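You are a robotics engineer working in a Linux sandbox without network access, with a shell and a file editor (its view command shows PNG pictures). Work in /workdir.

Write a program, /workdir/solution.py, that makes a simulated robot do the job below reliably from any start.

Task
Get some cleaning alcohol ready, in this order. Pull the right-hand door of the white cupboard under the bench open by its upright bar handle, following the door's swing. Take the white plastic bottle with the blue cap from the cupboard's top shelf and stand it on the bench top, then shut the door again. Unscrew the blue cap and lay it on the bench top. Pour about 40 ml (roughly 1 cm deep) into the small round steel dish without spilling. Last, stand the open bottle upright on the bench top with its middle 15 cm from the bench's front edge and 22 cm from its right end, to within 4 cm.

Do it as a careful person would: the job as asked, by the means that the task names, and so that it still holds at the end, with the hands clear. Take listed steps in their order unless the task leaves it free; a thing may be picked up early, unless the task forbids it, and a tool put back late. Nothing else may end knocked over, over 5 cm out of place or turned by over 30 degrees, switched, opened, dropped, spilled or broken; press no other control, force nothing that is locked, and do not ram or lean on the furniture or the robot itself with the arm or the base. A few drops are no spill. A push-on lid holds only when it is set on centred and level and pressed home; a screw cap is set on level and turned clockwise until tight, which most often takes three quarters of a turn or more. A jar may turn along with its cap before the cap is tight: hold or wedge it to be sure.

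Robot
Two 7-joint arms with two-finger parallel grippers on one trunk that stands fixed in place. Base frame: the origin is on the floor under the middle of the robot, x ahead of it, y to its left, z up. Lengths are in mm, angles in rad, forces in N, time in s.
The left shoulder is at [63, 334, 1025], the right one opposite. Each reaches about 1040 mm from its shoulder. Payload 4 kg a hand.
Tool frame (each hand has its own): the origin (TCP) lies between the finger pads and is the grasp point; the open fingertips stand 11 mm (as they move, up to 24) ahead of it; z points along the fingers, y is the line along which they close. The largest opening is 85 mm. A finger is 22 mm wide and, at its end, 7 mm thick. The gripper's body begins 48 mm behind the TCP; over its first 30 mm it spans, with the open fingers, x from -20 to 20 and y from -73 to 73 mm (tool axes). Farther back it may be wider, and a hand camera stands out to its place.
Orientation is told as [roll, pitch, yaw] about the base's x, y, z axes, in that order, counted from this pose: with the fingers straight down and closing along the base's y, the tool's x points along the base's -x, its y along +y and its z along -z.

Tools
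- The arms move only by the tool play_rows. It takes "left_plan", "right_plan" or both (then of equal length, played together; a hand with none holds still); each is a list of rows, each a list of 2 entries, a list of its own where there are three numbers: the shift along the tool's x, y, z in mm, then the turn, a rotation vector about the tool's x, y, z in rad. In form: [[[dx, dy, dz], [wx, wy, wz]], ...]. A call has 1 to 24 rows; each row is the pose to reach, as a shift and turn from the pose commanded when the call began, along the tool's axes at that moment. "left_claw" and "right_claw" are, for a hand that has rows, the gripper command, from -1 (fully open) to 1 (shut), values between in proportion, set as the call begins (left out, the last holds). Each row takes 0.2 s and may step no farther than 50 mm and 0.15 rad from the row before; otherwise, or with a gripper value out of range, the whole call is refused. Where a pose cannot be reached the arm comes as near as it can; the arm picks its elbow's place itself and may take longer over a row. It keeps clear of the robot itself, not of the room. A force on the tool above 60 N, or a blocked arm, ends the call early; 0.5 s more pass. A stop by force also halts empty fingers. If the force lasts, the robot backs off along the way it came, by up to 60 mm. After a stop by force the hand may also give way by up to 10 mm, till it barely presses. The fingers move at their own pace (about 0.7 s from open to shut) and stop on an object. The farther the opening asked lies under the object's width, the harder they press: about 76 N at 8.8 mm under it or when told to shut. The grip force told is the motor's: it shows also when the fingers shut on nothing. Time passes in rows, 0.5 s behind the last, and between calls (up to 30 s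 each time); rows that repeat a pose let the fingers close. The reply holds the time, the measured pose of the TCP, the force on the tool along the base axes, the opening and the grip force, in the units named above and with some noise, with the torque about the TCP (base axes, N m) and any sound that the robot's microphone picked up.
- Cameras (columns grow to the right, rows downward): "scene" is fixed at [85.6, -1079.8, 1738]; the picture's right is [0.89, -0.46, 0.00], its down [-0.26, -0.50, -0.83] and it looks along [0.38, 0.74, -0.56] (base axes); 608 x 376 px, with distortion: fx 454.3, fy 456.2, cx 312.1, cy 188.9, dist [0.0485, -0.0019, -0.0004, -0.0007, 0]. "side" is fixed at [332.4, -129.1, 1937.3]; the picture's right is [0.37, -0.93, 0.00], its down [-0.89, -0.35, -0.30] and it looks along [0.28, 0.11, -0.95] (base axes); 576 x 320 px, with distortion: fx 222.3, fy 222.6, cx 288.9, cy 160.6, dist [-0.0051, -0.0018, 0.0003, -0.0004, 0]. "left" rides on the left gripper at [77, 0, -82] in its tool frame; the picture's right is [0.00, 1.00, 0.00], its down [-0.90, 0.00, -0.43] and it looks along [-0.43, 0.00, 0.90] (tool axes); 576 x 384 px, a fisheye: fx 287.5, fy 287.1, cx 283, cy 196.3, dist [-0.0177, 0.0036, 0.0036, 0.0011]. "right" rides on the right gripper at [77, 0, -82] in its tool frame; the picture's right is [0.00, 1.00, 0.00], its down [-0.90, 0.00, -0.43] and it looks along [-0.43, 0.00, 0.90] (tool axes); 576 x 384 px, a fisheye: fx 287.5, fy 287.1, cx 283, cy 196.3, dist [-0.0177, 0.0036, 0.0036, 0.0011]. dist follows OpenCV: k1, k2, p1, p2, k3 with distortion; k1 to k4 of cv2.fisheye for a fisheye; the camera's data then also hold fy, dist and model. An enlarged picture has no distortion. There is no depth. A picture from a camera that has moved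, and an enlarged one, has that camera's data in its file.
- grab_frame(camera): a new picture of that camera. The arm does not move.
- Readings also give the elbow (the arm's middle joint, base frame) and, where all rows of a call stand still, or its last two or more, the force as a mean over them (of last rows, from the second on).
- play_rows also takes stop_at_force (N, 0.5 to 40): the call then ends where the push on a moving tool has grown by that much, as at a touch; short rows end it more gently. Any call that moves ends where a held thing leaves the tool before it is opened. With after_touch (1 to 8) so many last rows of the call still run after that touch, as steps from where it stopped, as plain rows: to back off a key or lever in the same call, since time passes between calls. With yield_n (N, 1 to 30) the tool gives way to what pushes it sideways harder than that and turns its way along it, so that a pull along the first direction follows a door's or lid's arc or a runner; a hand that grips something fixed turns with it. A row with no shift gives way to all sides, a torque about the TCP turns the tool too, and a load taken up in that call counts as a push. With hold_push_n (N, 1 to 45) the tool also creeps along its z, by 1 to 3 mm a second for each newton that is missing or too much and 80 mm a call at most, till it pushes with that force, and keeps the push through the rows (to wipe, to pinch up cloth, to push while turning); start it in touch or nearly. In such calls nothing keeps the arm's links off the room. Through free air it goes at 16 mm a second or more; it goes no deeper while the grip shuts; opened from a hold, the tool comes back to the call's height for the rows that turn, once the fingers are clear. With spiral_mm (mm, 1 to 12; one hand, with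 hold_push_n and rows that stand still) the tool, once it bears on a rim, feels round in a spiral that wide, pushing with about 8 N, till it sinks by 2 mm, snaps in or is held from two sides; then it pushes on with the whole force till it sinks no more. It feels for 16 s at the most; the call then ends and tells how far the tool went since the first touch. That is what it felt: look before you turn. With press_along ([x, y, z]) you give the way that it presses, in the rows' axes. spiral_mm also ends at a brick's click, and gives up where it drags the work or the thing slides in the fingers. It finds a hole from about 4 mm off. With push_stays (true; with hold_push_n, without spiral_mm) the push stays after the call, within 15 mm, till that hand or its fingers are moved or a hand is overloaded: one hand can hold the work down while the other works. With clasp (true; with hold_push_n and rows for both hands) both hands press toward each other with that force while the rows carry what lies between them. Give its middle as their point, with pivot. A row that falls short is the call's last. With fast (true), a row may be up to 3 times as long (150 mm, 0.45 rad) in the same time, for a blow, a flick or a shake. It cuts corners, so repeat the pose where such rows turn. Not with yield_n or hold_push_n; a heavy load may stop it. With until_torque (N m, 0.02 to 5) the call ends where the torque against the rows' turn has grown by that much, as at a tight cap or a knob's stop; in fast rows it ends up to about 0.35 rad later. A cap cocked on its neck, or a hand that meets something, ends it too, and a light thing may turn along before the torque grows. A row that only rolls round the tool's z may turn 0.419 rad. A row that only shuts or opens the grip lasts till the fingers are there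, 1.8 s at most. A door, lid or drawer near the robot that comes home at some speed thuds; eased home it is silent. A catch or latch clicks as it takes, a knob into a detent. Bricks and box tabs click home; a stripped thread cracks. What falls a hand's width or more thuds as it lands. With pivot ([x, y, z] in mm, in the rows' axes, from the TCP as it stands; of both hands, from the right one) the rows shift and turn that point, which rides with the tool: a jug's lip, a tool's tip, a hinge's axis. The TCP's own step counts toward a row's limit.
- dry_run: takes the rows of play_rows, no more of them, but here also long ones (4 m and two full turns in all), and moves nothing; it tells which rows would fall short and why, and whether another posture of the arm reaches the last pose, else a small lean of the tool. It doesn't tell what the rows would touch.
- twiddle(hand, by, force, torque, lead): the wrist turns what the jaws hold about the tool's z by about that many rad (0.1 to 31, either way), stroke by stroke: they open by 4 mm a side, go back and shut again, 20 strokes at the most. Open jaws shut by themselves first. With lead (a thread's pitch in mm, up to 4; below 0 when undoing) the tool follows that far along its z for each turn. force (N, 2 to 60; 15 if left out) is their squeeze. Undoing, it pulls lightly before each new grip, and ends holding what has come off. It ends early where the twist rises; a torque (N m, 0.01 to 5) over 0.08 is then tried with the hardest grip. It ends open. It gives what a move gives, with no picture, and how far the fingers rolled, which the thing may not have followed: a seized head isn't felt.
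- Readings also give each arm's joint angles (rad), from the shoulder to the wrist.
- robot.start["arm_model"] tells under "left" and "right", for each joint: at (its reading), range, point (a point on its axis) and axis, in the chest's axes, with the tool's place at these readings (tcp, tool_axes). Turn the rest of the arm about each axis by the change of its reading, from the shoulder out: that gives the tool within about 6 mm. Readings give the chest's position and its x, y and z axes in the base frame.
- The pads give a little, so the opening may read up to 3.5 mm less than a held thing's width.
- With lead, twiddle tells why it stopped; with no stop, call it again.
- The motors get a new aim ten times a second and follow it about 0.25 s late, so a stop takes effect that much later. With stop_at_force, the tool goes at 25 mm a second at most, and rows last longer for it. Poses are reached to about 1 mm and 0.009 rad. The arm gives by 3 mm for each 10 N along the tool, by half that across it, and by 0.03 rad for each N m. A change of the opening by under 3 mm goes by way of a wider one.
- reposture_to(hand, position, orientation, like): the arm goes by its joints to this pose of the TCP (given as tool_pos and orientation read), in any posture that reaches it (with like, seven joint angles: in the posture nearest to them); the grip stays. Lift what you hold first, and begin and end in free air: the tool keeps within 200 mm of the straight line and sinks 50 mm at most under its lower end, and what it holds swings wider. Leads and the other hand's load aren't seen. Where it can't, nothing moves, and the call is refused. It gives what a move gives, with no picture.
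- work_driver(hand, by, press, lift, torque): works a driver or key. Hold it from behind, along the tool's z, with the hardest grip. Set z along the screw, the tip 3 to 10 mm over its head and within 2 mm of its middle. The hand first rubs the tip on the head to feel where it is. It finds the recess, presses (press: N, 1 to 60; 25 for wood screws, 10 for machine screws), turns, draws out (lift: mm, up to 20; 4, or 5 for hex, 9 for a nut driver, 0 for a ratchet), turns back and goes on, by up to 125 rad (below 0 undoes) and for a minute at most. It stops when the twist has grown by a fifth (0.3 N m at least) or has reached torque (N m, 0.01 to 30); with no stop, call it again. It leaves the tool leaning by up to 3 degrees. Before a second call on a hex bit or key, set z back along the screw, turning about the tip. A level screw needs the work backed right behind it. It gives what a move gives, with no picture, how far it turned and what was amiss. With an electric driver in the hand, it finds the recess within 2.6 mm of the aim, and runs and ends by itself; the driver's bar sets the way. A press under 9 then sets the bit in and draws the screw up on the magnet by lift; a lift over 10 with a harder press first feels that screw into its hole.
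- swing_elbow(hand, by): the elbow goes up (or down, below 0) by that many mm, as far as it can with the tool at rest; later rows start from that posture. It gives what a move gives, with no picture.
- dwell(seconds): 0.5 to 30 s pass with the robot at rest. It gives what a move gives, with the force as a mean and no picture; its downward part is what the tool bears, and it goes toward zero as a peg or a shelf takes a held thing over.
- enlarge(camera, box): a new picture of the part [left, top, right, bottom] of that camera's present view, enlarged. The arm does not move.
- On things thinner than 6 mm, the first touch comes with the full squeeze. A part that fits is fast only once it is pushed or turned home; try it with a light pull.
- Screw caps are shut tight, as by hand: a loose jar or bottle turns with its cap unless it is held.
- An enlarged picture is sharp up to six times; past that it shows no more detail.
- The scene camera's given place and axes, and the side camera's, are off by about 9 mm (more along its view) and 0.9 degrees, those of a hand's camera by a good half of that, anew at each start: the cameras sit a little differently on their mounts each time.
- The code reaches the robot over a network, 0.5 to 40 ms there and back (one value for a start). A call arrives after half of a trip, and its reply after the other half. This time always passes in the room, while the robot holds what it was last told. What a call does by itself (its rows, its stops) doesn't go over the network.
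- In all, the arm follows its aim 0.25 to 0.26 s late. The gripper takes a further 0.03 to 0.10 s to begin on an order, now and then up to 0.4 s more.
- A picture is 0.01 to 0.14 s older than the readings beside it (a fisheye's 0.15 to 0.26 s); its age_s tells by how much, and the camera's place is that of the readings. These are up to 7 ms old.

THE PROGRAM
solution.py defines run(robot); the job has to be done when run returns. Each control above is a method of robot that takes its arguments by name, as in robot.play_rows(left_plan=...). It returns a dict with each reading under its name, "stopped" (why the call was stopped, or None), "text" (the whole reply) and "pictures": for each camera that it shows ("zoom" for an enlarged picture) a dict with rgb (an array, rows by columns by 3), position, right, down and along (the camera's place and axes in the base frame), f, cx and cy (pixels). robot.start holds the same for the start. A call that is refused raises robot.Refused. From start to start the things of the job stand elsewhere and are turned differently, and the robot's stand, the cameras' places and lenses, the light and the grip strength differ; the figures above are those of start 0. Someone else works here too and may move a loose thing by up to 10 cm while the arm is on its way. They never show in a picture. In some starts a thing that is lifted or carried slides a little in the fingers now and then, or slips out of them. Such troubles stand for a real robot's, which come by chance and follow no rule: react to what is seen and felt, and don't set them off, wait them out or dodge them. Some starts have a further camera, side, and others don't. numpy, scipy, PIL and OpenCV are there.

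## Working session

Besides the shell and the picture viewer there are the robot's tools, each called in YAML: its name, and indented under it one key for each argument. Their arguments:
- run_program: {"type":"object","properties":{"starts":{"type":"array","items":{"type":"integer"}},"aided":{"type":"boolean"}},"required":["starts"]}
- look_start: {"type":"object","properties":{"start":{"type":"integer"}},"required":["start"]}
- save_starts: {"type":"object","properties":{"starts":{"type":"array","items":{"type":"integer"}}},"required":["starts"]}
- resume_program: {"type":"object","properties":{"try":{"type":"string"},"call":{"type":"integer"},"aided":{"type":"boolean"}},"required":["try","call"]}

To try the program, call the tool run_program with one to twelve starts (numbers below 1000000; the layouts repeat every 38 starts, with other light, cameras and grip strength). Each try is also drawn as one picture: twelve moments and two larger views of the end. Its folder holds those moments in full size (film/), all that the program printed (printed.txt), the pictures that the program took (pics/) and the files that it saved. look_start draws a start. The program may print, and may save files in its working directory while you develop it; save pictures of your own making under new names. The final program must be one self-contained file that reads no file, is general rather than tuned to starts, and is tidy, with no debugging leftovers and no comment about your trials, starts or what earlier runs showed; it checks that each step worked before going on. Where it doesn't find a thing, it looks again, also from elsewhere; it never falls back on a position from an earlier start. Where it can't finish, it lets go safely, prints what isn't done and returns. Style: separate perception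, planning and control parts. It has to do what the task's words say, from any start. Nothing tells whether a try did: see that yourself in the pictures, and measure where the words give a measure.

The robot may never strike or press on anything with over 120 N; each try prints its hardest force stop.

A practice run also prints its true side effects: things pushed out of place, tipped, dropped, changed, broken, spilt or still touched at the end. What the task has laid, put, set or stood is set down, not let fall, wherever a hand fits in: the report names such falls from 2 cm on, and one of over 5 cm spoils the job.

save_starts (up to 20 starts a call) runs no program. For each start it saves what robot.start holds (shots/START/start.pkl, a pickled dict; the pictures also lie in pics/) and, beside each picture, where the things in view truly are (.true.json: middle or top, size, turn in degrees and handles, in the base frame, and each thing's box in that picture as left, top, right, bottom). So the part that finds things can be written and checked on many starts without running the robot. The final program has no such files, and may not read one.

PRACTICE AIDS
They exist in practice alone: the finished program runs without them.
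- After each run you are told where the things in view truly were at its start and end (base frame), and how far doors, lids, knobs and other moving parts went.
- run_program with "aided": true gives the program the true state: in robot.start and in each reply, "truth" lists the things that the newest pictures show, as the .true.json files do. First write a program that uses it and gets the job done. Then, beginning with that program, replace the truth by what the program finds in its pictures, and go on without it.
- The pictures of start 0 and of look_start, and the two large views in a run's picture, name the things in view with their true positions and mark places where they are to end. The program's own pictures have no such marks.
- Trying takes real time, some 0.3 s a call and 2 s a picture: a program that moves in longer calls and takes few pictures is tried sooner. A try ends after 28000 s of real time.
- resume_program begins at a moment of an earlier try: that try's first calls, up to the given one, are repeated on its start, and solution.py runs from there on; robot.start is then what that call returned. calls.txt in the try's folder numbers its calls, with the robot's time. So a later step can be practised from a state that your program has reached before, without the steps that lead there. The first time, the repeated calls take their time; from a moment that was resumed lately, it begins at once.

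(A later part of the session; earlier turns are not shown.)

run_program:
  starts: [40,146,130,139,87,46,83,135]
  aided: true

```text
start 40: the program ran to its end; ended at 1136 s after 394 calls; force stops 0; side effects: none; picture: runs/028_start40/film.png
truly, at the start (base frame, mm): right bench cupboard door middle [569.0, -25.0, 529.0], turned to 0.0 degrees (shut 0.0, open 108.0); repair bench top [770.0, 510.0, 940.0], turned -90.0 degrees; steel dish middle [552.0, 345.0, 956.0], turned 119.0 degrees
truly, at the end (base frame, mm): right bench cupboard door middle [569.0, -25.0, 529.0], turned to -0.0 degrees (shut 0.0, open 108.0); alcohol bottle middle [653.0, 1.0, 1014.0], turned 141.0 degrees; repair bench top [770.0, 510.0, 940.0], turned -90.0 degrees; steel dish middle [552.0, 345.0, 956.0], turned 119.0 degrees
truly, parts that move: right bench cupboard door turns from 0 (shut) to 108 (open) degrees: 0 at the start, 0 to 94.9 on the way, -0 at the end; left bench cupboard door turns from 0 (shut) to 108 (open) degrees: 0 at the start, 0 to 0 on the way, 0 at the end

start 146: the program ran to its end; ended at 1369 s after 459 calls; force stops 0; side effects: none; picture: runs/028_start146/film.png
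truly, at the start (base frame, mm): right bench cupboard door middle [569.0, -124.0, 529.0], turned to 0.0 degrees (shut 0.0, open 108.0); repair bench top [770.0, 410.0, 940.0], turned -90.0 degrees; steel dish middle [706.0, 76.0, 956.0], turned -40.0 degrees
truly, at the end (base frame, mm): right bench cupboard door middle [569.0, -124.0, 529.0], turned to -0.0 degrees (shut 0.0, open 108.0); alcohol bottle middle [654.0, -99.0, 1014.0], turned -50.0 degrees; repair bench top [770.0, 410.0, 940.0], turned -90.0 degrees; steel dish middle [706.0, 76.0, 956.0], turned -40.0 degrees
truly, parts that move: right bench cupboard door turns from 0 (shut) to 108 (open) degrees: 0 at the start, 0 to 95.2 on the way, -0 at the end; left bench cupboard door turns from 0 (shut) to 108 (open) degrees: 0 at the start, 0 to 0 on the way, 0 at the end

start 130: the program ran to its end; ended at 1169 s after 379 calls; force stops 0; side effects: none; picture: runs/028_start130/film.png
truly, at the start (base frame, mm): right bench cupboard door middle [669.0, -125.0, 529.0], turned to 0.0 degrees (shut 0.0, open 108.0); repair bench top [870.0, 410.0, 940.0], turned -90.0 degrees; steel dish middle [762.0, 132.0, 956.0], turned 164.0 degrees
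truly, at the end (base frame, mm): right bench cupboard door middle [669.0, -125.0, 529.0], turned to -0.0 degrees (shut 0.0, open 108.0); alcohol bottle middle [752.0, -98.0, 1014.0], turned 64.0 degrees; repair bench top [870.0, 410.0, 940.0], turned -90.0 degrees; steel dish middle [762.0, 132.0, 956.0], turned 164.0 degrees
truly, parts that move: right bench cupboard door turns from 0 (shut) to 108 (open) degrees: 0 at the start, 0 to 95.1 on the way, -0 at the end; left bench cupboard door turns from 0 (shut) to 108 (open) degrees: 0 at the start, 0 to 0 on the way, 0 at the end

start 139: the program ran to its end; ended at 1162 s after 385 calls; force stops 0; side effects: none; picture: runs/028_start139/film.png
truly, at the start (base frame, mm): right bench cupboard door middle [719.0, -174.0, 529.0], turned to 0.0 degrees (shut 0.0, open 108.0); repair bench top [920.0, 360.0, 940.0], turned -90.0 degrees; steel dish middle [834.0, -64.0, 956.0], turned 165.0 degrees
truly, at the end (base frame, mm): right bench cupboard door middle [719.0, -174.0, 529.0], turned to 0.1 degrees (shut 0.0, open 108.0); alcohol bottle middle [801.0, -150.0, 1014.0], turned -166.0 degrees; repair bench top [920.0, 360.0, 940.0], turned -90.0 degrees; steel dish middle [834.0, -64.0, 956.0], turned 165.0 degrees
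truly, parts that move: right bench cupboard door turns from 0 (shut) to 108 (open) degrees: 0 at the start, 0 to 94.9 on the way, 0.1 at the end; left bench cupboard door turns from 0 (shut) to 108 (open) degrees: 0 at the start, 0 to 0 on the way, 0 at the end; temperature dial turns from 0 (shut) to 160 (open) degrees: 80 at the start, 80 to 80 on the way, 80 at the end

start 87: the program ran to its end; ended at 1419 s after 465 calls; force stops 0; side effects: none; picture: runs/028_start87/film.png
truly, at the start (base frame, mm): right bench cupboard door middle [669.0, -125.0, 529.0], turned to 0.0 degrees (shut 0.0, open 108.0); repair bench top [870.0, 410.0, 940.0], turned -90.0 degrees; steel dish middle [830.0, 217.0, 956.0], turned -131.0 degrees
truly, at the end (base frame, mm): right bench cupboard door middle [669.0, -125.0, 529.0], turned to 0.0 degrees (shut 0.0, open 108.0); alcohol bottle middle [753.0, -102.0, 1014.0], turned -32.0 degrees; repair bench top [870.0, 410.0, 940.0], turned -90.0 degrees; steel dish middle [830.0, 217.0, 956.0], turned -131.0 degrees
truly, parts that move: right bench cupboard door turns from 0 (shut) to 108 (open) degrees: 0 at the start, 0 to 95 on the way, 0 at the end; top bench drawer unit drawer slides from 0 (shut) to 475 (open) mm: 0 at the start, 0 to 0 on the way, 0 at the end; left bench cupboard door turns from 0 (shut) to 108 (open) degrees: 0 at the start, 0 to 0 on the way, 0 at the end; hot air switch turns from -18 (shut) to 18 (open) degrees: -18 at the start, -18 to -18 on the way, -18 at the end

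start 46: the program ran to its end; ended at 1415 s after 473 calls; force stops 0; side effects: none; picture: runs/028_start46/film.png
truly, at the start (base frame, mm): right bench cupboard door middle [569.0, -225.0, 529.0], turned to 0.0 degrees (shut 0.0, open 108.0); repair bench top [770.0, 310.0, 940.0], turned -90.0 degrees; steel dish middle [637.0, -102.0, 956.0], turned -56.0 degrees; brass tip cleaner middle [830.0, -45.0, 957.0], turned -90.0 degrees; board brush middle [794.0, -152.0, 948.0], turned -86.0 degrees
truly, at the end (base frame, mm): right bench cupboard door middle [569.0, -225.0, 529.0], turned to 0.0 degrees (shut 0.0, open 108.0); alcohol bottle middle [652.0, -200.0, 1014.0], turned 111.0 degrees; repair bench top [770.0, 310.0, 940.0], turned -90.0 degrees; steel dish middle [637.0, -102.0, 956.0], turned -56.0 degrees
truly, parts that move: right bench cupboard door turns from 0 (shut) to 108 (open) degrees: 0 at the start, 0 to 94.9 on the way, 0 at the end; left bench cupboard door turns from 0 (shut) to 108 (open) degrees: 0 at the start, 0 to 0 on the way, 0 at the end; top bench drawer unit drawer slides from 0 (shut) to 475 (open) mm: 0 at the start, 0 to 0 on the way, 0 at the end

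start 83: the program ran to its end; ended at 1525 s after 501 calls; force stops 0; side effects: none; picture: runs/028_start83/film.png
truly, at the start (base frame, mm): right bench cupboard door middle [719.0, -174.0, 529.0], turned to 0.0 degrees (shut 0.0, open 108.0); repair bench top [920.0, 360.0, 940.0], turned -90.0 degrees; steel dish middle [700.0, -50.0, 956.0], turned 59.0 degrees
truly, at the end (base frame, mm): right bench cupboard door middle [719.0, -174.0, 529.0], turned to 0.0 degrees (shut 0.0, open 108.0); alcohol bottle middle [802.0, -148.0, 1014.0], turned -60.0 degrees; repair bench top [920.0, 360.0, 940.0], turned -90.0 degrees; steel dish middle [700.0, -50.0, 956.0], turned 59.0 degrees
truly, parts that move: right bench cupboard door turns from 0 (shut) to 108 (open) degrees: 0 at the start, 0 to 95.2 on the way, 0 at the end; left bench cupboard door turns from 0 (shut) to 108 (open) degrees: 0 at the start, 0 to 0 on the way, 0 at the end; top bench drawer unit drawer slides from 0 (shut) to 475 (open) mm: 0 at the start, 0 to 0 on the way, 0 at the end

start 135: the program ran to its end; ended at 961 s after 422 calls; force stops 0; side effects: solvent bottle tipped; solvent bottle was dropped, not set down; alcohol bottle was let fall 13 cm into its place; picture: runs/028_start135/film.png
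truly, at the start (base frame, mm): right bench cupboard door middle [669.0, -124.0, 529.0], turned to 0.0 degrees (shut 0.0, open 108.0); repair bench top [870.0, 410.0, 940.0], turned -90.0 degrees; steel dish middle [654.0, 200.0, 956.0], turned 111.0 degrees
truly, at the end (base frame, mm): right bench cupboard door middle [511.0, -278.0, 529.0], turned to 95.1 degrees (shut 0.0, open 108.0); alcohol bottle middle [752.0, -183.0, 966.0], turned -128.0 degrees; repair bench top [870.0, 410.0, 940.0], turned -90.0 degrees; steel dish middle [654.0, 200.0, 956.0], turned 111.0 degrees
truly, parts that move: right bench cupboard door turns from 0 (shut) to 108 (open) degrees: 0 at the start, 0 to 95.1 on the way, 95.1 at the end; top bench drawer unit drawer slides from 0 (shut) to 475 (open) mm: 0 at the start, 0 to 0 on the way, 0 at the end; left bench cupboard door turns from 0 (shut) to 108 (open) degrees: 0 at the start, 0 to 0 on the way, 0 at the end
```

```bash
cd /workdir; cp work/v3.py solution.py; for f in runs/028*; do echo == $f; grep -v "BENCH\|click" $f/summary.txt | cut -c1-150; done
```

```text
== runs/028_start130
#113 SEE handle [-5.  -3.3  0. ] 94.9 95.1
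#159 SEE find_held_bottle [-3.9  0.6 -4.5  1.1] err [-0.4 -0.2 -1. ] 0.56 2
#186 SEE handle [-6.4  1.2  0. ] 35.1 35.9
#359 SCALES onset 79.8 fit 38.3 weighed 38.3 ['80.5:13', '82.9:29', '83.6:29', '84.1:37']
#364 VIA stand it in its place [62, 453, 1062]
#379 END t 1168.8 poured 38.3 {'dish': [160, 452], 'cap': [64, 60], 'bottle': [150, 222]}
== runs/028_start135
#160 SEE find_held_bottle [-50.1  -0.1  14.1 -14.2] err [ -1.9   0.4 -17. ] 0.3 0
#179 TEXT heard: thud, thud | stopped in row 13 (right hand): the held thing left the tool; the commanded pose is now the measured one
#179 FAILURE the bottle has slipped out of the hand
#201 SEE find_standing_bottle None err None 0.29 90
#205 SEE find_standing_bottle None err None 0.14 90
#212 SEE find_standing_bottle None err None 0.16 90
#212 FAILURE the bottle is not to be seen on the bench
#223 ASTRAY
#237 SEE find_standing_bottle None err None 0.28 90
#243 SEE find_standing_bottle None err None 0.15 90
#248 SEE find_standing_bottle None err None 0.16 90
#248 FAILURE the bottle is not to be seen on the bench
#269 SEE find_standing_bottle None err None 0.27 90
#275 SEE find_standing_bottle None err None 0.15 90
#279 SEE find_standing_bottle None err None 0.15 90
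#279 FAILURE the bottle is not to be seen on the bench
#302 SEE find_standing_bottle None err None 0.27 90
#307 SEE find_standing_bottle None err None 0.15 90
#312 SEE find_standing_bottle None err None 0.16 90
#312 FAILURE the bottle is not to be seen on the bench
#334 SEE find_standing_bottle None err None 0.29 90
#338 SEE find_standing_bottle None err None 0.13 90
#345 SEE find_standing_bottle None err None 0.16 90
#345 FAILURE the bottle is not to be seen on the bench
#369 SEE find_standing_bottle None err None 0.31 90
#377 SEE find_standing_bottle None err None 0.15 90
#383 SEE find_standing_bottle None err None 0.16 90
#383 FAILURE the bottle is not to be seen on the bench
#405 SEE find_standing_bottle None err None 0.29 90
#410 SEE find_standing_bottle None err None 0.14 90
#416 SEE find_standing_bottle None err None 0.16 90
#416 FAILURE the bottle is not to be seen on the bench
#422 END t 961.3 poured 0.0 {'dish': [52, 520], 'bottle': [186, 103]}
== runs/028_start139
#367 SCALES onset 79.1 fit 38.0 weighed 35.0 ['73.0:-0', '80.5:16', '82.6:28', '83.3:40']
#385 END t 1161.8 poured 38.0 {'dish': [182, 304], 'cap': [57, 60], 'bottle': [150, 219]}
== runs/028_start146
#63 ASTRAY
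#264 ASTRAY
#437 SCALES onset 79.5 fit 38.2 weighed 44.4 ['73.0:-6', '80.5:17', '82.4:24', '83.3:34', '83.7:37']
#440 SEE find_held_bottle [-3.3  0.8 -5.4  2.8] err [ 0.  -0.3 -1.9] 0.44 3
#459 END t 1369.1 poured 38.2 {'dish': [204, 396], 'cap': [66, 326], 'bottle': [152, 220]}
== runs/028_start40
#369 SCALES onset 79.7 fit 38.1 weighed 43.1 ['78.0:-7', '83.0:33', '84.0:37']
#394 END t 1136.4 poured 38.1 {'dish': [50, 564], 'cap': [61, 318], 'bottle': [151, 220]}
== runs/028_start46
#172 SEE find_held_bottle [-6.2  1.5 -2.6  0.7] err [-0.5  0.3 -0.9] 0.66 1
#193 SEE find_held_bottle [ 2.4  1.5  4.1 -1.6] err [ 0.   0.3 -1.3] 0.56 2
#255 SEE handle [ 0.7  4.4 -0. ] 35.0 35.6
#370 INJECT blind
#394 SEE find_held_bottle [-0.1  0.7 -3.3  1.3] err [ 1.8 -0.4 -1.1] 0.55 65
#419 INJECT blind
#427 ASTRAY
#452 SCALES onset 79.1 fit 39.2 weighed 39.8 ['80.5:19', '82.2:29', '83.0:39', '83.2:29', '83.4:39']
#456 VIA stand it in its place [228, 318, 1061]
#473 END t 1415.2 poured 39.2 {'dish': [134, 318], 'cap': [121, 542], 'bottle': [150, 219]}
== runs/028_start83
#325 INJECT loose
#329 FAILURE the bottle has slid too far in the fingers
#332 SCALES onset 68.0 fit 0.0 weighed 3.2 []
#362 DQ  q[1.22, 0.7, 1.54, 0.99, 0.06, 1.29, -0.88] dq0.62 before 0.20 took 1.9 like [1.16, 0.96, 2.08, 1.0, -0.56, 1.38, -0.55]
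#362 ASTRAY
#366 ASTRAY
#368 ASTRAY
#368 FAILURE no clear way to take the bottle
#478 SCALES onset 78.3 fit 38.7 weighed 37.5 ['80.5:25', '81.7:30', '82.4:36', '82.6:37']
#482 VIA stand it in its place [142, 321, 1062]
#501 END t 1524.7 poured 38.7 {'dish': [50, 320], 'cap': [126, 752], 'bottle': [150, 221]}
== runs/028_start87
#49 DQ  q[-1.87, -0.66, -1.32, 1.08, 0.13, 1.62, -0.51] dq0.39 before 0.14 took 2.3 like [-1.99, -0.86, -0.95, 1.08, -0.27, 1.64, -0.21]
#49 ASTRAY
#262 DQ  q[-1.88, -0.79, -1.69, 1.13, 0.48, 1.31, -1.17] dq0.85 before 0.27 took 2.3 like [-1.97, -1.17, -0.96, 1.14, -0.37, 1.3, -0.63]
#262 ASTRAY
#266 ASTRAY
#309 FAILURE the cap has slipped out of the hand
#334 SEE find_cap [295, 858, 940] err [13.9  5.5]  90
#338 FAILURE no clear way to take the cap
#368 SEE find_held_bottle [-3.   0.6 -4.6  3.6] err [-0.5 -0.3 -2.4] 0.52 57
#372 INJECT blind
#416 INJECT blind
#446 SCALES onset 79.6 fit 40.0 weighed 39.7 ['70.5:-1', '73.0:-3', '80.5:9', '82.9:35', '83.5:31', '83.8:34', '84.0:39']
#465 END t 1418.7 poured 40.0 {'dish': [230, 536], 'cap': [283, 852], 'bottle': [151, 218]}
```

```bash
cd /workdir; wc -l work/src/*.py; ls runs | tail -12; sed -n 1,400p runs/028_start135/log.txt | grep -n "" | sed -n 1,5p | cut -c1-250
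```

```text
  119 work/src/10_geometry.py
   85 work/src/20_workplace.py
  253 work/src/30_perception.py
  134 work/src/35_bottle.py
   32 work/src/38_dose.py
  299 work/src/40_planning.py
  277 work/src/45_strokes.py
  188 work/src/50_control.py
  435 work/src/60_job.py
 1822 total
026_start83
026_start87
027_start135
027_start87
028_start130
028_start135
028_start139
028_start146
028_start40
028_start46
028_start83
028_start87
1:BEGIN look for the bench 40 ('left', np.float64(1.0))
2:   #1 t=5.5 [3] play_rows L [378.8, 208.0, 1261.5] F[0.7, 0.2, -0.3] T[-0.01, -0.02, -0.02] w85.1/0.0 q[0.38, -0.11, 0.05, 1.31, -0.04, 1.63, 1.59] 
3:   #2 t=6.8 [5] reposture_to L [378.9, 208.2, 1261.4] F[0.5, 0.3, 0.8] T[0.04, 0.02, -0.02] w85.1/0.2 q[0.16, -0.11, -0.13, 1.31, -0.08, 1.63, 1.63] dq0.02 before 0.24 took 1.3 like [0.14, -0.11, -0.14, 1.31, -0.08, 1.63, 1.63] 
4:   #3 t=12.1 [8] play_rows L [386.2, 259.4, 1347.8] F[0.8, -0.2, 0.7] T[0.03, 0.0, 0.0] w85.1/0.1 q[-0.06, -0.26, -0.15, 1.25, -0.09, 1.54, 0.61] 
5:   #4 t=13.1 [9] reposture_to L [386.1, 259.4, 1347.6] F[-0.1, -0.3, 0.5] T[-0.02, -0.05, 0.04] w85.1/0.0 q[-0.18, -0.26, -0.22, 1.25, -0.13, 1.54, 0.65] dq0.06 before 0.18 took 1.0 like [-0.24, -0.27, -0.24, 1.25, -0.16, 1.55, 0.67] 
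```

```bash
cd /workdir; cat work/src/60_job.py
```

```text
# ======================================================================================
# The job
# ======================================================================================

DOSE = 40.0  # ml


class Job:
    """The steps of the job. Each one takes things up as it finds them, so it can be tried again."""

    def __init__(self, robot):
        self.link = Link(robot)
        self.arms = {hand: Arm(self.link, hand) for hand in HANDS}
        self.eyes = Eyes(self.link, self.arms)
        self.room = Room()
        self.planner = Planner(self.arms, self.room)
        self.capped = True
        self.cap_dropped = False
        self.poured = 0.0

    def steps(self):
        return [("find the bench and the dish", self.survey),
                ("open the cupboard door", lambda: self.swing_door(DOOR_OPEN)),
                ("stand the bottle on the bench", self.fetch_bottle),
                ("shut the cupboard door", lambda: self.swing_door(0.0)),
                ("unscrew the cap", self.unscrew_cap),
                ("lay the cap on the bench", self.lay_cap),
                ("pour the alcohol", self.pour),
                ("stand the open bottle in its place", self.place_bottle),
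                ("draw the hands clear", self.park)]

    # ---- moving about

    def holder(self, name):
        return next((arm for arm in self.arms.values() if arm.held == name), None)

    def free_hands(self):
        return [hand for hand, arm in self.arms.items() if not arm.held]

    def bring(self, arm, posture):
        """Take an arm to a posture, by a new route if it leaves the first; tells whether it got there."""
        for _ in range(3):
            legs = Route(self.planner, arm.hand, posture, upright=not self.capped).legs()
            if not legs or arm.travel(legs):
                return bool(legs)
        return False

    def begin(self, ranked, purpose):
        """Bring a hand to the first stop of the best stroke that it can get to."""
        for stroke in ranked[:8]:
            arm = self.arms[stroke.hand]
            if stroke.start is None:
                arm.carry(*stroke.lead_in, stroke.poses[0])
                return stroke, arm
            if self.bring(arm, stroke.start):
                if arm.distance_from(stroke.start) < 0.15 or self.planner.onward([stroke]):
                    return stroke, arm
        raise Failure(f"no clear way to {purpose}")

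    def park(self):
        for hand in self.free_hands():
            strokes = parking_strokes(hand)
            if gap(self.arms[hand].aim, strokes[0].poses[0])[0] > 20:
                self.begin(self.planner.rank(strokes), "draw the hand clear")[1].open()

    def view_of(self, target, hands, bearing, roll=0.0):
        """A picture of a point on the bench, taken from about that bearing in the bench's frame."""
        strokes = viewing_strokes(self.planner, hands, target, heading_of(self.room.bench[:3, 0]) + bearing, roll)
        return self.eyes.look(self.begin(self.planner.rank(strokes, tries=12), "look at the bench")[1].hand)

    def seek(self, name):
        """Look for a thing on the bench from one side after another, and note where it is."""
        bench = self.room.bench
        last = self.room.places.get(name, apply(bench, (140, 500, BENCH_TOP)))
        find = {"dish": lambda view: find_dish([view], bench),
                "bottle": lambda view: find_standing_bottle(view, bench, BENCH_TOP, self.capped),
                "cap": lambda view: find_cap(view, last)}[name]
        for bearing in degrees(0, 50, -50):
            place = find(self.view_of(last, self.free_hands(), bearing))
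            if place is not None:
                self.room.places[name] = place
                return self.park()
        raise Failure(f"the {name} is not to be seen on the bench")

    # ---- the bench

    def survey(self):
        """Find the bench from afar; then, from close by, true the hand cameras and measure it."""
        self.room.bench, overviews, close_ups = None, [], []
        for heading in degrees(0, 40, -40):
            for hand in HANDS:
                self.begin(self.planner.rank(lookout_strokes(hand, heading)), "look for the bench")
            overviews += [self.eyes.look(hand) for hand in HANDS]
            self.room.bench = find_bench(overviews)
            if self.room.bench is not None:
                break
        else:
            raise Failure("the bench is not to be seen")
        for hand in HANDS:
            views = [self.view_of(apply(self.room.bench, (110, along, BENCH_TOP)), [hand], bearing * DEG, roll * DEG)
                     for along, bearing, roll in ((480, -35, 0), (380, -25, 80), (220, 25, -80), (150, 35, 0))]
            self.eyes.mounts[hand], self.eyes.whites[hand] = find_mount(views, self.room.bench), find_white(views)
            for view in views:
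                view.pose = view.stated @ self.eyes.mounts[hand]
            close_ups += views
            self.park()
        self.room.bench = measure_bench(close_ups, self.room.bench)
        self.room.bare = find_bare_spots(close_ups, self.room.bench)
        dish = find_dish(close_ups, self.room.bench)
        if dish is None:
            self.seek("dish")
        else:
            self.room.places["dish"] = dish

    # ---- the door

    def swing_door(self, angle):
        """Take the door to that angle by its handle, with a new grasp on the way."""
        if min(self.room.door, angle) + 10 * DEG < DOOR_AJAR < max(self.room.door, angle) - 10 * DEG:
            self.carry_handle(DOOR_AJAR)
        self.carry_handle(angle)

    def carry_handle(self, angle):
        self.park()
        stroke, arm = self.begin(self.planner.rank(door_strokes(self.room, angle), tries=24), "reach the handle")
        _, grasp, *arc, clear = stroke.poses
        arm.open(45)
        offset = find_handle(self.eyes.look(arm.hand), self.room.door_frame(self.room.door))
        if arm.move(grasp if offset is None else shift(*offset) @ grasp, step=5, stop_at_force=10):
            raise Failure("the hand met something on its way to the handle")
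        arm.seize("handle", HANDLE_WIDTH)  # where the bar is too faint to see, this tells whether it is there
        arm.ease()
        misfit, clicks = shift(*arm.aim[:3, 3] - grasp[:3, 3]), self.link.clicks
        try:
            arm.move(*[misfit @ pose for pose in arc[:-1]], step=8)
            arm.move(misfit @ arc[-1], step=3)
        finally:
            self.room.door = self.room.door_angle(apply(invert(misfit) @ arm.pose, (0, 0, HANDLE_GRASP)))
        if angle == 0 and self.link.clicks == clicks:
            if not arm.move(shift(*15 * self.room.bench[:3, 0]) @ arm.aim, step=1, stop_at_force=6):
                raise Failure("the door has not come home")
        arm.open(35)
        arm.move(misfit @ clear, step=15)
        offset = find_handle(self.eyes.look(arm.hand), self.room.door_frame(self.room.door))
        if offset is not None and norm(offset) > 12:
            raise Failure("the door has not stayed where it was put")

    # ---- the bottle

    def see_bottle(self, hand, level):
        return find_standing_bottle(self.eyes.look(hand), self.room.bench, level, self.capped)

    def seek_bottle(self):
        """Find the standing bottle: on the bench if it has got there, else on the shelf."""
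        self.park()
        if "bottle" in self.room.places and on_bench(self.room.places["bottle"]):
            return self.seek("bottle")
        stroke, arm = self.begin(self.planner.rank(peering_strokes(self.planner)), "look into the cupboard")
        for pose in stroke.poses:
            arm.move(pose)
            foot = self.see_bottle(arm.hand, SHELF_TOP)
            if foot is not None:
                self.room.places["bottle"] = foot
                return None
        raise Failure("the bottle is not to be seen on the shelf")

    def take_bottle(self, sequel):
        """Pick the bottle up in a way that lets `sequel` follow, looking again at each stage."""
        for _ in range(4):
            planned = self.room.places["bottle"]
            ranked = self.planner.with_sequel(taking_strokes(self.planner), sequel)
            if not ranked or ranked[0].margin < 0.3:
                self.park()
                ranked = self.planner.with_sequel(taking_strokes(self.planner), sequel)
            stroke, arm = self.begin(ranked, "take the bottle")
            arm.open()
            first, *stages, raised = stroke.stops
            for stage in stages:
                foot = self.see_bottle(arm.hand, planned[2])
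                if foot is None or norm(foot - planned) > 12:
                    break
                self.room.places["bottle"] = foot
                arm.carry(shift(*foot - planned) @ stage.pose)
            else:
                arm.seize("bottle", 2 * BOTTLE_RADIUS)
                arm.load = raised.load
                del self.room.places["bottle"]
                arm.move(shift(z=15) @ arm.aim, step=5)
                return arm
            arm.carry(first.pose)
            if foot is None:
                self.seek_bottle()
            else:
                self.room.places["bottle"] = foot
        raise Failure("the bottle is never where it was seen")

    def watch_load(self, arm):
        """See how the bottle lies in the fingers now."""
        view = self.eyes.look(arm.hand)
        arm.check_hold()
        load = find_held_bottle(view, arm.pose, arm.load, self.capped)
        if load is None:
            raise Unseen("the bottle is not to be seen in the hand")
        arm.load = load
        return view

    def check_grasp(self, arm):
        """See how the bottle lies in the fingers, and that they still have a good hold of it."""
        view = self.watch_load(arm)
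        if not firmly_held(arm.load):
            raise Failure("the bottle has slid too far in the fingers")
        return view

    def start_with_bottle(self, sequel, purpose):
        """Begin the best stroke of `sequel` with the bottle in hand; takes a new grasp if need be."""
        for _ in range(3):
            arm = self.holder("bottle") or self.take_bottle(sequel)
            self.watch_load(arm)
            ranked = sequel(self.planner, arm.hand)
            if not on_bench(arm.aim[:3, 3]) or ranked and firmly_held(arm.load):
                return self.begin(ranked, purpose)
            self.set_bottle_aside()
            self.park()
        raise Failure(f"no grasp of the bottle serves to {purpose}")

    def stand_bottle(self, stroke, arm):
        """Carry out a standing stroke that has been begun, and see that the bottle stands."""
        spot, heading = stroke.details
        self.watch_load(arm)
        arm.carry(holding(arm, spot + (DISH_HEIGHT + 8) * UP, heading).pose)
        arm.lower_onto(holding(arm, spot, heading).pose)
        self.room.places["bottle"] = spot
        arm.open()
        arm.carry(arm.aim @ shift(z=-75))
        foot = self.see_bottle(arm.hand, BENCH_TOP)
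        if foot is None:
            self.seek_bottle()
        else:
            self.room.places["bottle"] = foot

    def set_bottle_aside(self):
        self.stand_bottle(*self.begin(resting_strokes(self.planner, self.holder("bottle").hand), "set the bottle down"))

    def fetch_bottle(self):
        if self.holder("bottle"):
            self.watch_load(self.holder("bottle"))
        else:
            self.seek_bottle()
            if on_bench(self.room.places["bottle"]):
                return
            stroke, arm = self.start_with_bottle(leaving_strokes, "leave the cupboard")
            arm.carry(stroke.poses[1])
            self.watch_load(arm)
        self.set_bottle_aside()

    def bottle_in_place(self):
        return "bottle" in self.room.places and norm(self.room.places["bottle"] - apply(self.room.bench, GOAL)) < 30

    def place_bottle(self):
        if not self.holder("bottle"):
            self.seek_bottle()
        if not self.bottle_in_place():
            self.stand_bottle(*self.start_with_bottle(placing_strokes, "stand it in its place"))
        if not self.bottle_in_place():
            raise Failure("the bottle stands too far from its place")

    # ---- the cap

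    def unscrew_cap(self):
        if self.capped:
            self.park()
            self.seek("dish")
            self.twist_cap()
        holder = self.holder("bottle")
        if holder and shows_cap(self.watch_load(holder), holder.pose @ holder.load):
            self.capped = True
            self.room.places.pop("cap", None)
            raise Failure("the cap is still on the bottle")

    def twist_cap(self):
        """Hold the bottle in one hand; turn the cap off with the other and lift it."""
        offer, holder = self.start_with_bottle(offering_strokes, "hold the bottle ready")
        self.check_grasp(holder)
        ready = offer.stops[-1]
        holder.move(ready.pose @ ready.load @ invert(holder.load), step=5, angle_step=0.05, stop_at_force=5)
        self.check_grasp(holder)
        planned = holder.aim @ holder.load
        stroke, arm = self.begin(uncapping_strokes(self.planner, holder.hand), "reach the cap")
        arm.open(55)
        self.watch_load(holder)
        if arm.move(*holder.pose @ holder.load @ invert(planned) @ stroke.poses[:2], step=5, stop_at_force=8):
            raise Failure("the hand met something on its way to the cap")
        arm.seize("cap", 2 * CAP_RADIUS)
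        arm.ease()
        self.capped = False
        arm.unscrew()
        arm.move(arm.aim @ shift(z=-45), step=5)

    def take_cap(self):
        planned = self.room.places["cap"]
        strokes = cap_strokes(self.planner, self.free_hands(), [(planned, 0)])
        stroke, arm = self.begin(self.planner.rank(strokes, tries=12), "take the cap")
        arm.open(55)
        place = find_cap(self.eyes.look(arm.hand), planned)
        if place is None or norm(place - planned) > 25:
            raise Failure("the cap is not where it was seen")
        above, down = shift(*place - planned) @ stroke.poses
        if arm.move(above, shift(z=2) @ down, step=5, stop_at_force=5):
            raise Failure("the hand met something on its way to the cap")
        arm.seize("cap", 2 * CAP_RADIUS)
        del self.room.places["cap"]
        arm.carry(above)

    def lay_cap(self):
        if not self.holder("cap"):
            self.seek("cap")
            if not self.cap_dropped:
                return
            self.cap_dropped = False
            self.take_cap()
        stroke, arm = self.begin(laying_strokes(self.planner, self.holder("cap").hand), "lay the cap down")
        *_, above, down = stroke.poses
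        arm.carry(above, shift(z=DISH_HEIGHT + 12) @ down)
        arm.lower_onto(down)
        self.room.places["cap"] = np.r_[apply(arm.aim, (0, 0, CAP_GRASP))[:2], BENCH_TOP]
        arm.open(55)
        arm.carry(above)
        place = find_cap(self.eyes.look(arm.hand), self.room.places["cap"])
        if place is None:
            raise Failure("the cap does not lie where it was put")
        self.room.places["cap"] = place

    # ---- pouring

    def pour(self):
        """Tip the bottle over the dish a little at a time, weighing what has gone."""
        self.park()
        if self.poured > DOSE - 7:
            return
        stroke, arm = self.start_with_bottle(pouring_strokes, "pour")
        scales, tilt = Scales(), TILT_DRY

        def poses(*tilts):
            return [tipped(arm, self.room.places["dish"], *stroke.details, angle).pose for angle in tilts]

        def weigh(seconds):
            scales.note(tilt, seconds, arm.mean_force(seconds)[2])

        self.check_grasp(arm)
        arm.carry(*poses(0, *spaced(0, tilt, 10 * DEG)))
        weigh(30)
        try:
            while (missing := DOSE - self.poured - scales.poured()) > 2 and tilt < TILT_MOST:
                self.check_aim(arm)
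                tilt = min(tilt + 2.5 * DEG, tilt + 0.75 * missing / Scales.ML_PER_RADIAN, TILT_MOST)
                arm.move(*poses(tilt), step=5, angle_step=0.015)
                weigh(12)
                if scales.poured() > Scales.NOISE:
                    weigh(30)
        finally:
            self.poured += scales.poured()
            if arm.held:
                arm.carry(*poses(*spaced(tilt, TILT_DRY, 7 * DEG)))
                self.poured += scales.confirmed(np.mean([arm.mean_force(30)[2] for _ in range(2)])) - scales.poured()
                arm.carry(*poses(*spaced(TILT_DRY, 0, 10 * DEG)))
        if self.poured <= DOSE - 7:
            raise Failure(f"only {self.poured:.0f} ml have run out")

    def check_aim(self, arm):
        """See that the dish is under the bottle: from the hand that pours, or else from the other."""
        dish = self.room.places["dish"]
        if not shows_dish(self.check_grasp(arm), dish):
            view = self.view_of(dish, self.free_hands(), 0)
            self.park()
            if not shows_dish(view, dish):
                raise Failure("the dish is not under the bottle")

    # ---- trouble

    def recover(self, failure):
        """Note where a lost thing will be, draw the hands back, and see whether the dish has been moved."""
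        if isinstance(failure, Loss) and failure.name in SIZES:
            level = BENCH_TOP if on_bench(failure.position) else SHELF_TOP
            self.room.places[failure.name] = np.r_[failure.position[:2], level]
            self.cap_dropped |= failure.name == "cap"
        for hand, arm in self.arms.items():
            if arm.held in (None, "handle"):
                arm.open(min(arm.width + 35, 85))
                for stroke in backing_strokes(self.planner, hand)[:1]:
                    arm.carry(*stroke.poses)
        if (arm := self.holder("bottle")) and on_bench(arm.aim[:3, 3]):
            with suppress(Unseen):
                self.watch_load(arm)
            if firmly_held(arm.load):
                for stroke in withdrawing_strokes(self.planner, arm.hand)[:1]:
                    self.begin([stroke], "take the bottle aside")
            else:
                self.set_bottle_aside()
        if "dish" in self.room.places:
            with suppress(Failure):
                self.seek("dish")

    def persist(self, step, tries):
        failure = None
        for _ in range(tries):
            try:
                if failure:
                    print(f"Trying again: {failure}.")
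                    self.recover(failure)
                return step()
            except Failure as newest:
                failure = newest
        raise failure

    def let_go(self):
        """Set down what is held and draw the hands clear, as far as that can be done."""
        ways = {"handle": lambda: self.recover(None), "cap": self.lay_cap, "bottle": self.set_bottle_aside}
        for name, put_down in ways.items():
            with suppress(Failure):
                self.persist(lambda: self.holder(name) and put_down(), tries=2)
        with suppress(Failure):
            self.persist(self.park, tries=2)


def run(robot):
    job = Job(robot)
    steps = job.steps()
    try:
        while steps:
            job.persist(steps[0][1], tries=8)
            steps.pop(0)
        print(f"Done; about {job.poured:.0f} ml were poured.")
    except Exception as failure:
        print(f"Giving up: {failure}. Not done: {'; '.join(name for name, _ in steps)}.")
        job.let_go()
```

```bash
cd /workdir; grep -n "#1[4-8][0-9] \|BEGIN\|find_held\|held" runs/028_start135/log.txt | awk -F: '$1>0' | sed -n 1,400p | grep -n "" | sed -n 1,0p; n=$(grep -n "#148 " runs/028_start135/log.txt | cut -d: -f1); m=$(grep -n "#182 " runs/028_start135/log.txt | cut -d: -f1); sed -n "${n},${m}p" runs/028_start135/log.txt | cut -c1-230
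```

```text
1:1:BEGIN look for the bench 40 ('left', np.float64(1.0))
   #148 t=339.6 [250] grab_frame {'camera': 'right'}  
SEE find_standing_bottle [246, 209, 537] err [1.3 0.4] 0.63 0
   #149 t=341.2 [252] play_rows R [812.7, -110.2, 605.8] F[-0.9, -0.4, 0.6] T[0.0, -0.01, 0.02] w85.2/0.1 q[0.92, 1.8, 0.87, 1.27, -0.68, -0.55, -0.68] 
   #150 t=342.2 [252] dwell {'seconds': 0.5}  left_mean force: [0.2, -0.36, 0.0] | right_mean force: [0.01, 0.07, -0.04]
   #151 t=342.2 [253] grab_frame {'camera': 'right'}  
SEE find_standing_bottle [245, 209, 537] err [1.  0.3] 0.57 0
   #152 t=343.8 [255] play_rows R [845.0, -109.8, 593.1] F[0.9, -0.2, 0.0] T[0.01, -0.04, -0.04] w85.2/0.0 q[0.86, 1.85, 0.92, 1.11, -0.75, -0.46, -0.63] 
   #153 t=345.3 [256] play_rows {'right_claw': -0.06} R [845.2, -110.0, 594.2] F[0.0, -0.2, 0.5] T[-0.02, 0.0, 0.01] w51.5/45.1 q[0.85, 1.84, 0.92, 1.11, -0.74, -0.46, -0.63] 
   #154 t=346.4 [257] play_rows R [845.0, -109.9, 609.1] F[0.4, -0.1, -1.8] T[0.0, 0.01, 0.02] w51.5/44.3 q[0.86, 1.81, 0.91, 1.15, -0.7, -0.47, -0.65] 
   #155 t=347.4 [258] dwell {'seconds': 0.5}  left_mean force: [-0.14, -0.03, 0.39] | right_mean force: [-0.06, 0.09, -1.48]
   #156 t=347.4 [259] grab_frame {'camera': 'right'}  
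SEE find_held_bottle [-0.1 -0.1 -0.7 -0.6] err [-0.   0.2  1.2] 0.66 0
BEGIN leave the cupboard 7 ('right', np.float64(1.0))
   #157 t=349.1 [262] play_rows R [844.7, -109.8, 649.3] F[0.2, 0.7, 0.1] T[0.02, 0.01, 0.02] w50.0/0.5 q[0.86, 1.7, 0.87, 1.25, -0.58, -0.5, -0.68] 
   #158 t=352.2 [266] play_rows R [660.1, -129.1, 676.6] F[-0.4, 0.1, -2.1] T[-0.01, -0.02, -0.04] w49.7/35.4 q[1.15, 1.61, 0.73, 1.9, -0.58, -0.88, -0.85] 
   #159 t=353.2 [267] dwell {'seconds': 0.5}  left_mean force: [-0.04, -0.03, 0.02] | right_mean force: [0.37, 0.11, -1.5]
   #160 t=353.2 [268] grab_frame {'camera': 'right'}  
SEE find_held_bottle [-50.1  -0.1  14.1 -14.2] err [ -1.9   0.4 -17. ] 0.3 0
BEGIN set the bottle down 422 ('right', np.float64(1.0))
   #161 t=360.5 [278] play_rows R [554.8, -145.0, 630.3] F[0.3, 0.0, -1.9] T[0.0, -0.04, -0.03] w49.7/35.5 q[1.19, 1.34, 0.72, 1.82, -0.64, 0.05, -0.61] 
   #162 t=361.6 [280] reposture_to R [554.8, -145.3, 630.2] F[1.1, -0.9, -1.9] T[0.03, -0.07, 0.02] w49.7/34.8 q[1.19, 1.34, 0.72, 1.82, -0.64, 0.05, -0.61] dq0.13 before 0.13 took 1.1 like [1.19, 1.34, 0.72, 1.82, -0.77, 0.05, -0
   #163 t=366.9 [285] play_rows R [444.1, -74.6, 705.5] F[-0.1, 0.6, -2.4] T[-0.05, -0.04, -0.01] w49.7/36.3 q[0.97, 0.93, 0.57, 1.84, -0.83, 0.6, -0.46] 
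   #164 t=370.1 [289] play_rows R [441.2, -58.6, 804.7] F[0.1, 0.9, -1.9] T[-0.12, -0.03, -0.01] w49.7/35.4 q[0.8, 0.7, 0.53, 1.9, -0.93, 0.79, -0.52] 
   #165 t=370.9 [290] reposture_to R [440.6, -58.8, 804.4] F[-0.2, -0.4, -1.9] T[-0.04, -0.1, 0.0] w49.7/36.0 q[0.85, 0.71, 0.61, 1.9, -0.97, 0.83, -0.48] dq0.01 before 0.07 took 0.8 like [0.84, 0.71, 0.6, 1.9, -0.98, 0.82, -0.47]
   #166 t=376.2 [297] play_rows R [424.6, -66.9, 1031.1] F[-1.0, 0.8, -2.3] T[-0.07, -0.01, -0.01] w49.7/35.8 q[0.6, 0.26, 0.62, 2.01, -1.12, 1.18, -0.6] 
   #167 t=380.4 [302] play_rows R [492.7, -188.1, 1006.1] F[-0.3, 0.5, -1.6] T[-0.07, 0.01, 0.02] w49.7/35.2 q[0.6, 0.21, 0.74, 2.01, -0.93, 0.91, -0.54] 
   #168 t=381.9 [303] reposture_to R [492.7, -187.7, 1006.0] F[-0.4, 0.4, -1.7] T[-0.1, 0.02, -0.05] w49.7/35.4 q[0.36, 0.19, 0.45, 2.0, -0.87, 0.85, -0.6] dq0.01 before 0.28 took 1.5 like [0.37, 0.19, 0.46, 2.01, -0.87, 0.84, -0.
   #169 t=387.2 [309] play_rows R [583.8, -382.5, 1034.4] F[0.5, 0.5, -1.9] T[-0.12, -0.03, -0.01] w49.7/36.1 q[0.32, 0.16, 0.55, 1.99, -0.59, 0.39, -0.49] 
   #170 t=392.3 [315] play_rows R [625.0, -500.8, 1122.9] F[-0.5, 0.7, -1.7] T[-0.07, 0.01, -0.04] w49.7/36.0 q[0.13, 0.13, 0.45, 1.99, -0.52, 0.01, -0.26] 
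   #171 t=394.5 [318] reposture_to R [624.5, -503.1, 1123.9] F[-0.5, 1.0, -0.5] T[-0.07, 0.07, -0.05] w49.7/35.9 q[0.12, 0.13, 0.43, 1.98, -0.52, 0.01, -0.26] dq0.24 before 0.24 took 2.2 like [0.12, 0.13, 0.43, 1.99, -0.28, 0.01, 
   #172 t=400.6 [326] play_rows R [638.1, -576.3, 1288.0] F[-0.2, -0.2, -1.7] T[0.01, 0.05, -0.04] w49.7/35.2 q[-0.27, 0.09, 0.14, 1.96, 0.02, -0.46, -0.39] 
   #173 t=405.9 [332] play_rows R [655.9, -554.8, 1357.8] F[0.0, 0.5, -1.7] T[0.04, 0.06, -0.02] w49.7/35.0 q[-0.3, 0.15, 0.15, 1.94, 0.24, -0.77, -0.34] 
   #174 t=407.4 [334] reposture_to R [655.9, -554.9, 1357.9] F[0.9, -0.3, -1.1] T[0.03, 0.04, -0.02] w49.7/36.1 q[-0.06, 0.15, 0.44, 1.94, 0.27, -0.78, -0.42] dq0.04 before 0.33 took 1.5 like [-0.02, 0.16, 0.48, 1.95, 0.27, -0.79,
   #175 t=411.9 [339] play_rows R [749.3, -485.4, 1216.5] F[-0.2, 0.3, -0.6] T[-0.02, 0.0, -0.01] w49.7/35.6 q[0.15, 0.39, 0.45, 1.89, -0.02, -0.68, -0.23] 
   #176 t=413.4 [341] reposture_to R [749.4, -485.4, 1217.2] F[0.0, -0.7, -0.9] T[0.03, 0.02, 0.0] w49.7/35.0 q[0.35, 0.44, 0.73, 1.9, 0.08, -0.68, -0.43] dq0.03 before 0.31 took 1.5 like [0.37, 0.45, 0.76, 1.9, 0.09, -0.68, -0.45
   #177 t=419.2 [349] play_rows R [795.5, -317.2, 1129.2] F[-0.2, -0.3, -1.2] T[0.01, 0.01, -0.02] w49.7/35.4 q[0.76, 0.71, 0.88, 1.83, -0.33, -0.6, -0.16] 
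   #178 t=420.8 [351] reposture_to R [796.3, -317.5, 1129.1] F[-0.9, 0.4, -1.8] T[-0.01, 0.06, -0.01] w49.7/35.2 q[0.86, 0.8, 1.09, 1.83, -0.18, -0.55, -0.44] dq0.05 before 0.33 took 1.6 like [0.88, 0.82, 1.13, 1.84, -0.14, -0.54,
   #179 t=423.8 [355] play_rows R [789.1, -216.2, 1132.2] F[0.0, 0.6, 0.1] T[0.03, 0.04, -0.09] w45.3/0.0 q[1.08, 0.94, 1.22, 1.8, -0.33, -0.5, -0.36] heard: thud, thud | stopped in row 13 (right hand): the held thing left the too
TEXT heard: thud, thud | stopped in row 13 (right hand): the held thing left the tool; the commanded pose is now the measured one
FAILURE the bottle has slipped out of the hand
Trying again: the bottle has slipped out of the hand.
   #180 t=425.2 [356] play_rows {'right_claw': -0.89} R [788.3, -218.0, 1132.0] F[0.1, 0.8, -0.7] T[0.01, 0.04, 0.0] w80.6/0.2 q[1.08, 0.94, 1.22, 1.81, -0.33, -0.5, -0.36] 
   #181 t=426.7 [358] play_rows R [714.6, -204.1, 1133.4] F[-0.7, 0.4, 0.5] T[0.02, -0.03, -0.02] w80.6/0.2 q[1.27, 0.88, 1.3, 2.02, -0.37, -0.56, -0.32] 
BEGIN look at the bench 267 ('left', np.float64(1.0))
   #182 t=432.4 [363] play_rows L [514.4, 298.9, 1153.0] F[-0.3, -0.1, -0.1] T[-0.02, 0.0, -0.02] w85.6/0.1 q[0.33, -0.06, 0.07, 1.76, 0.38, 0.91, -0.62] 
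```

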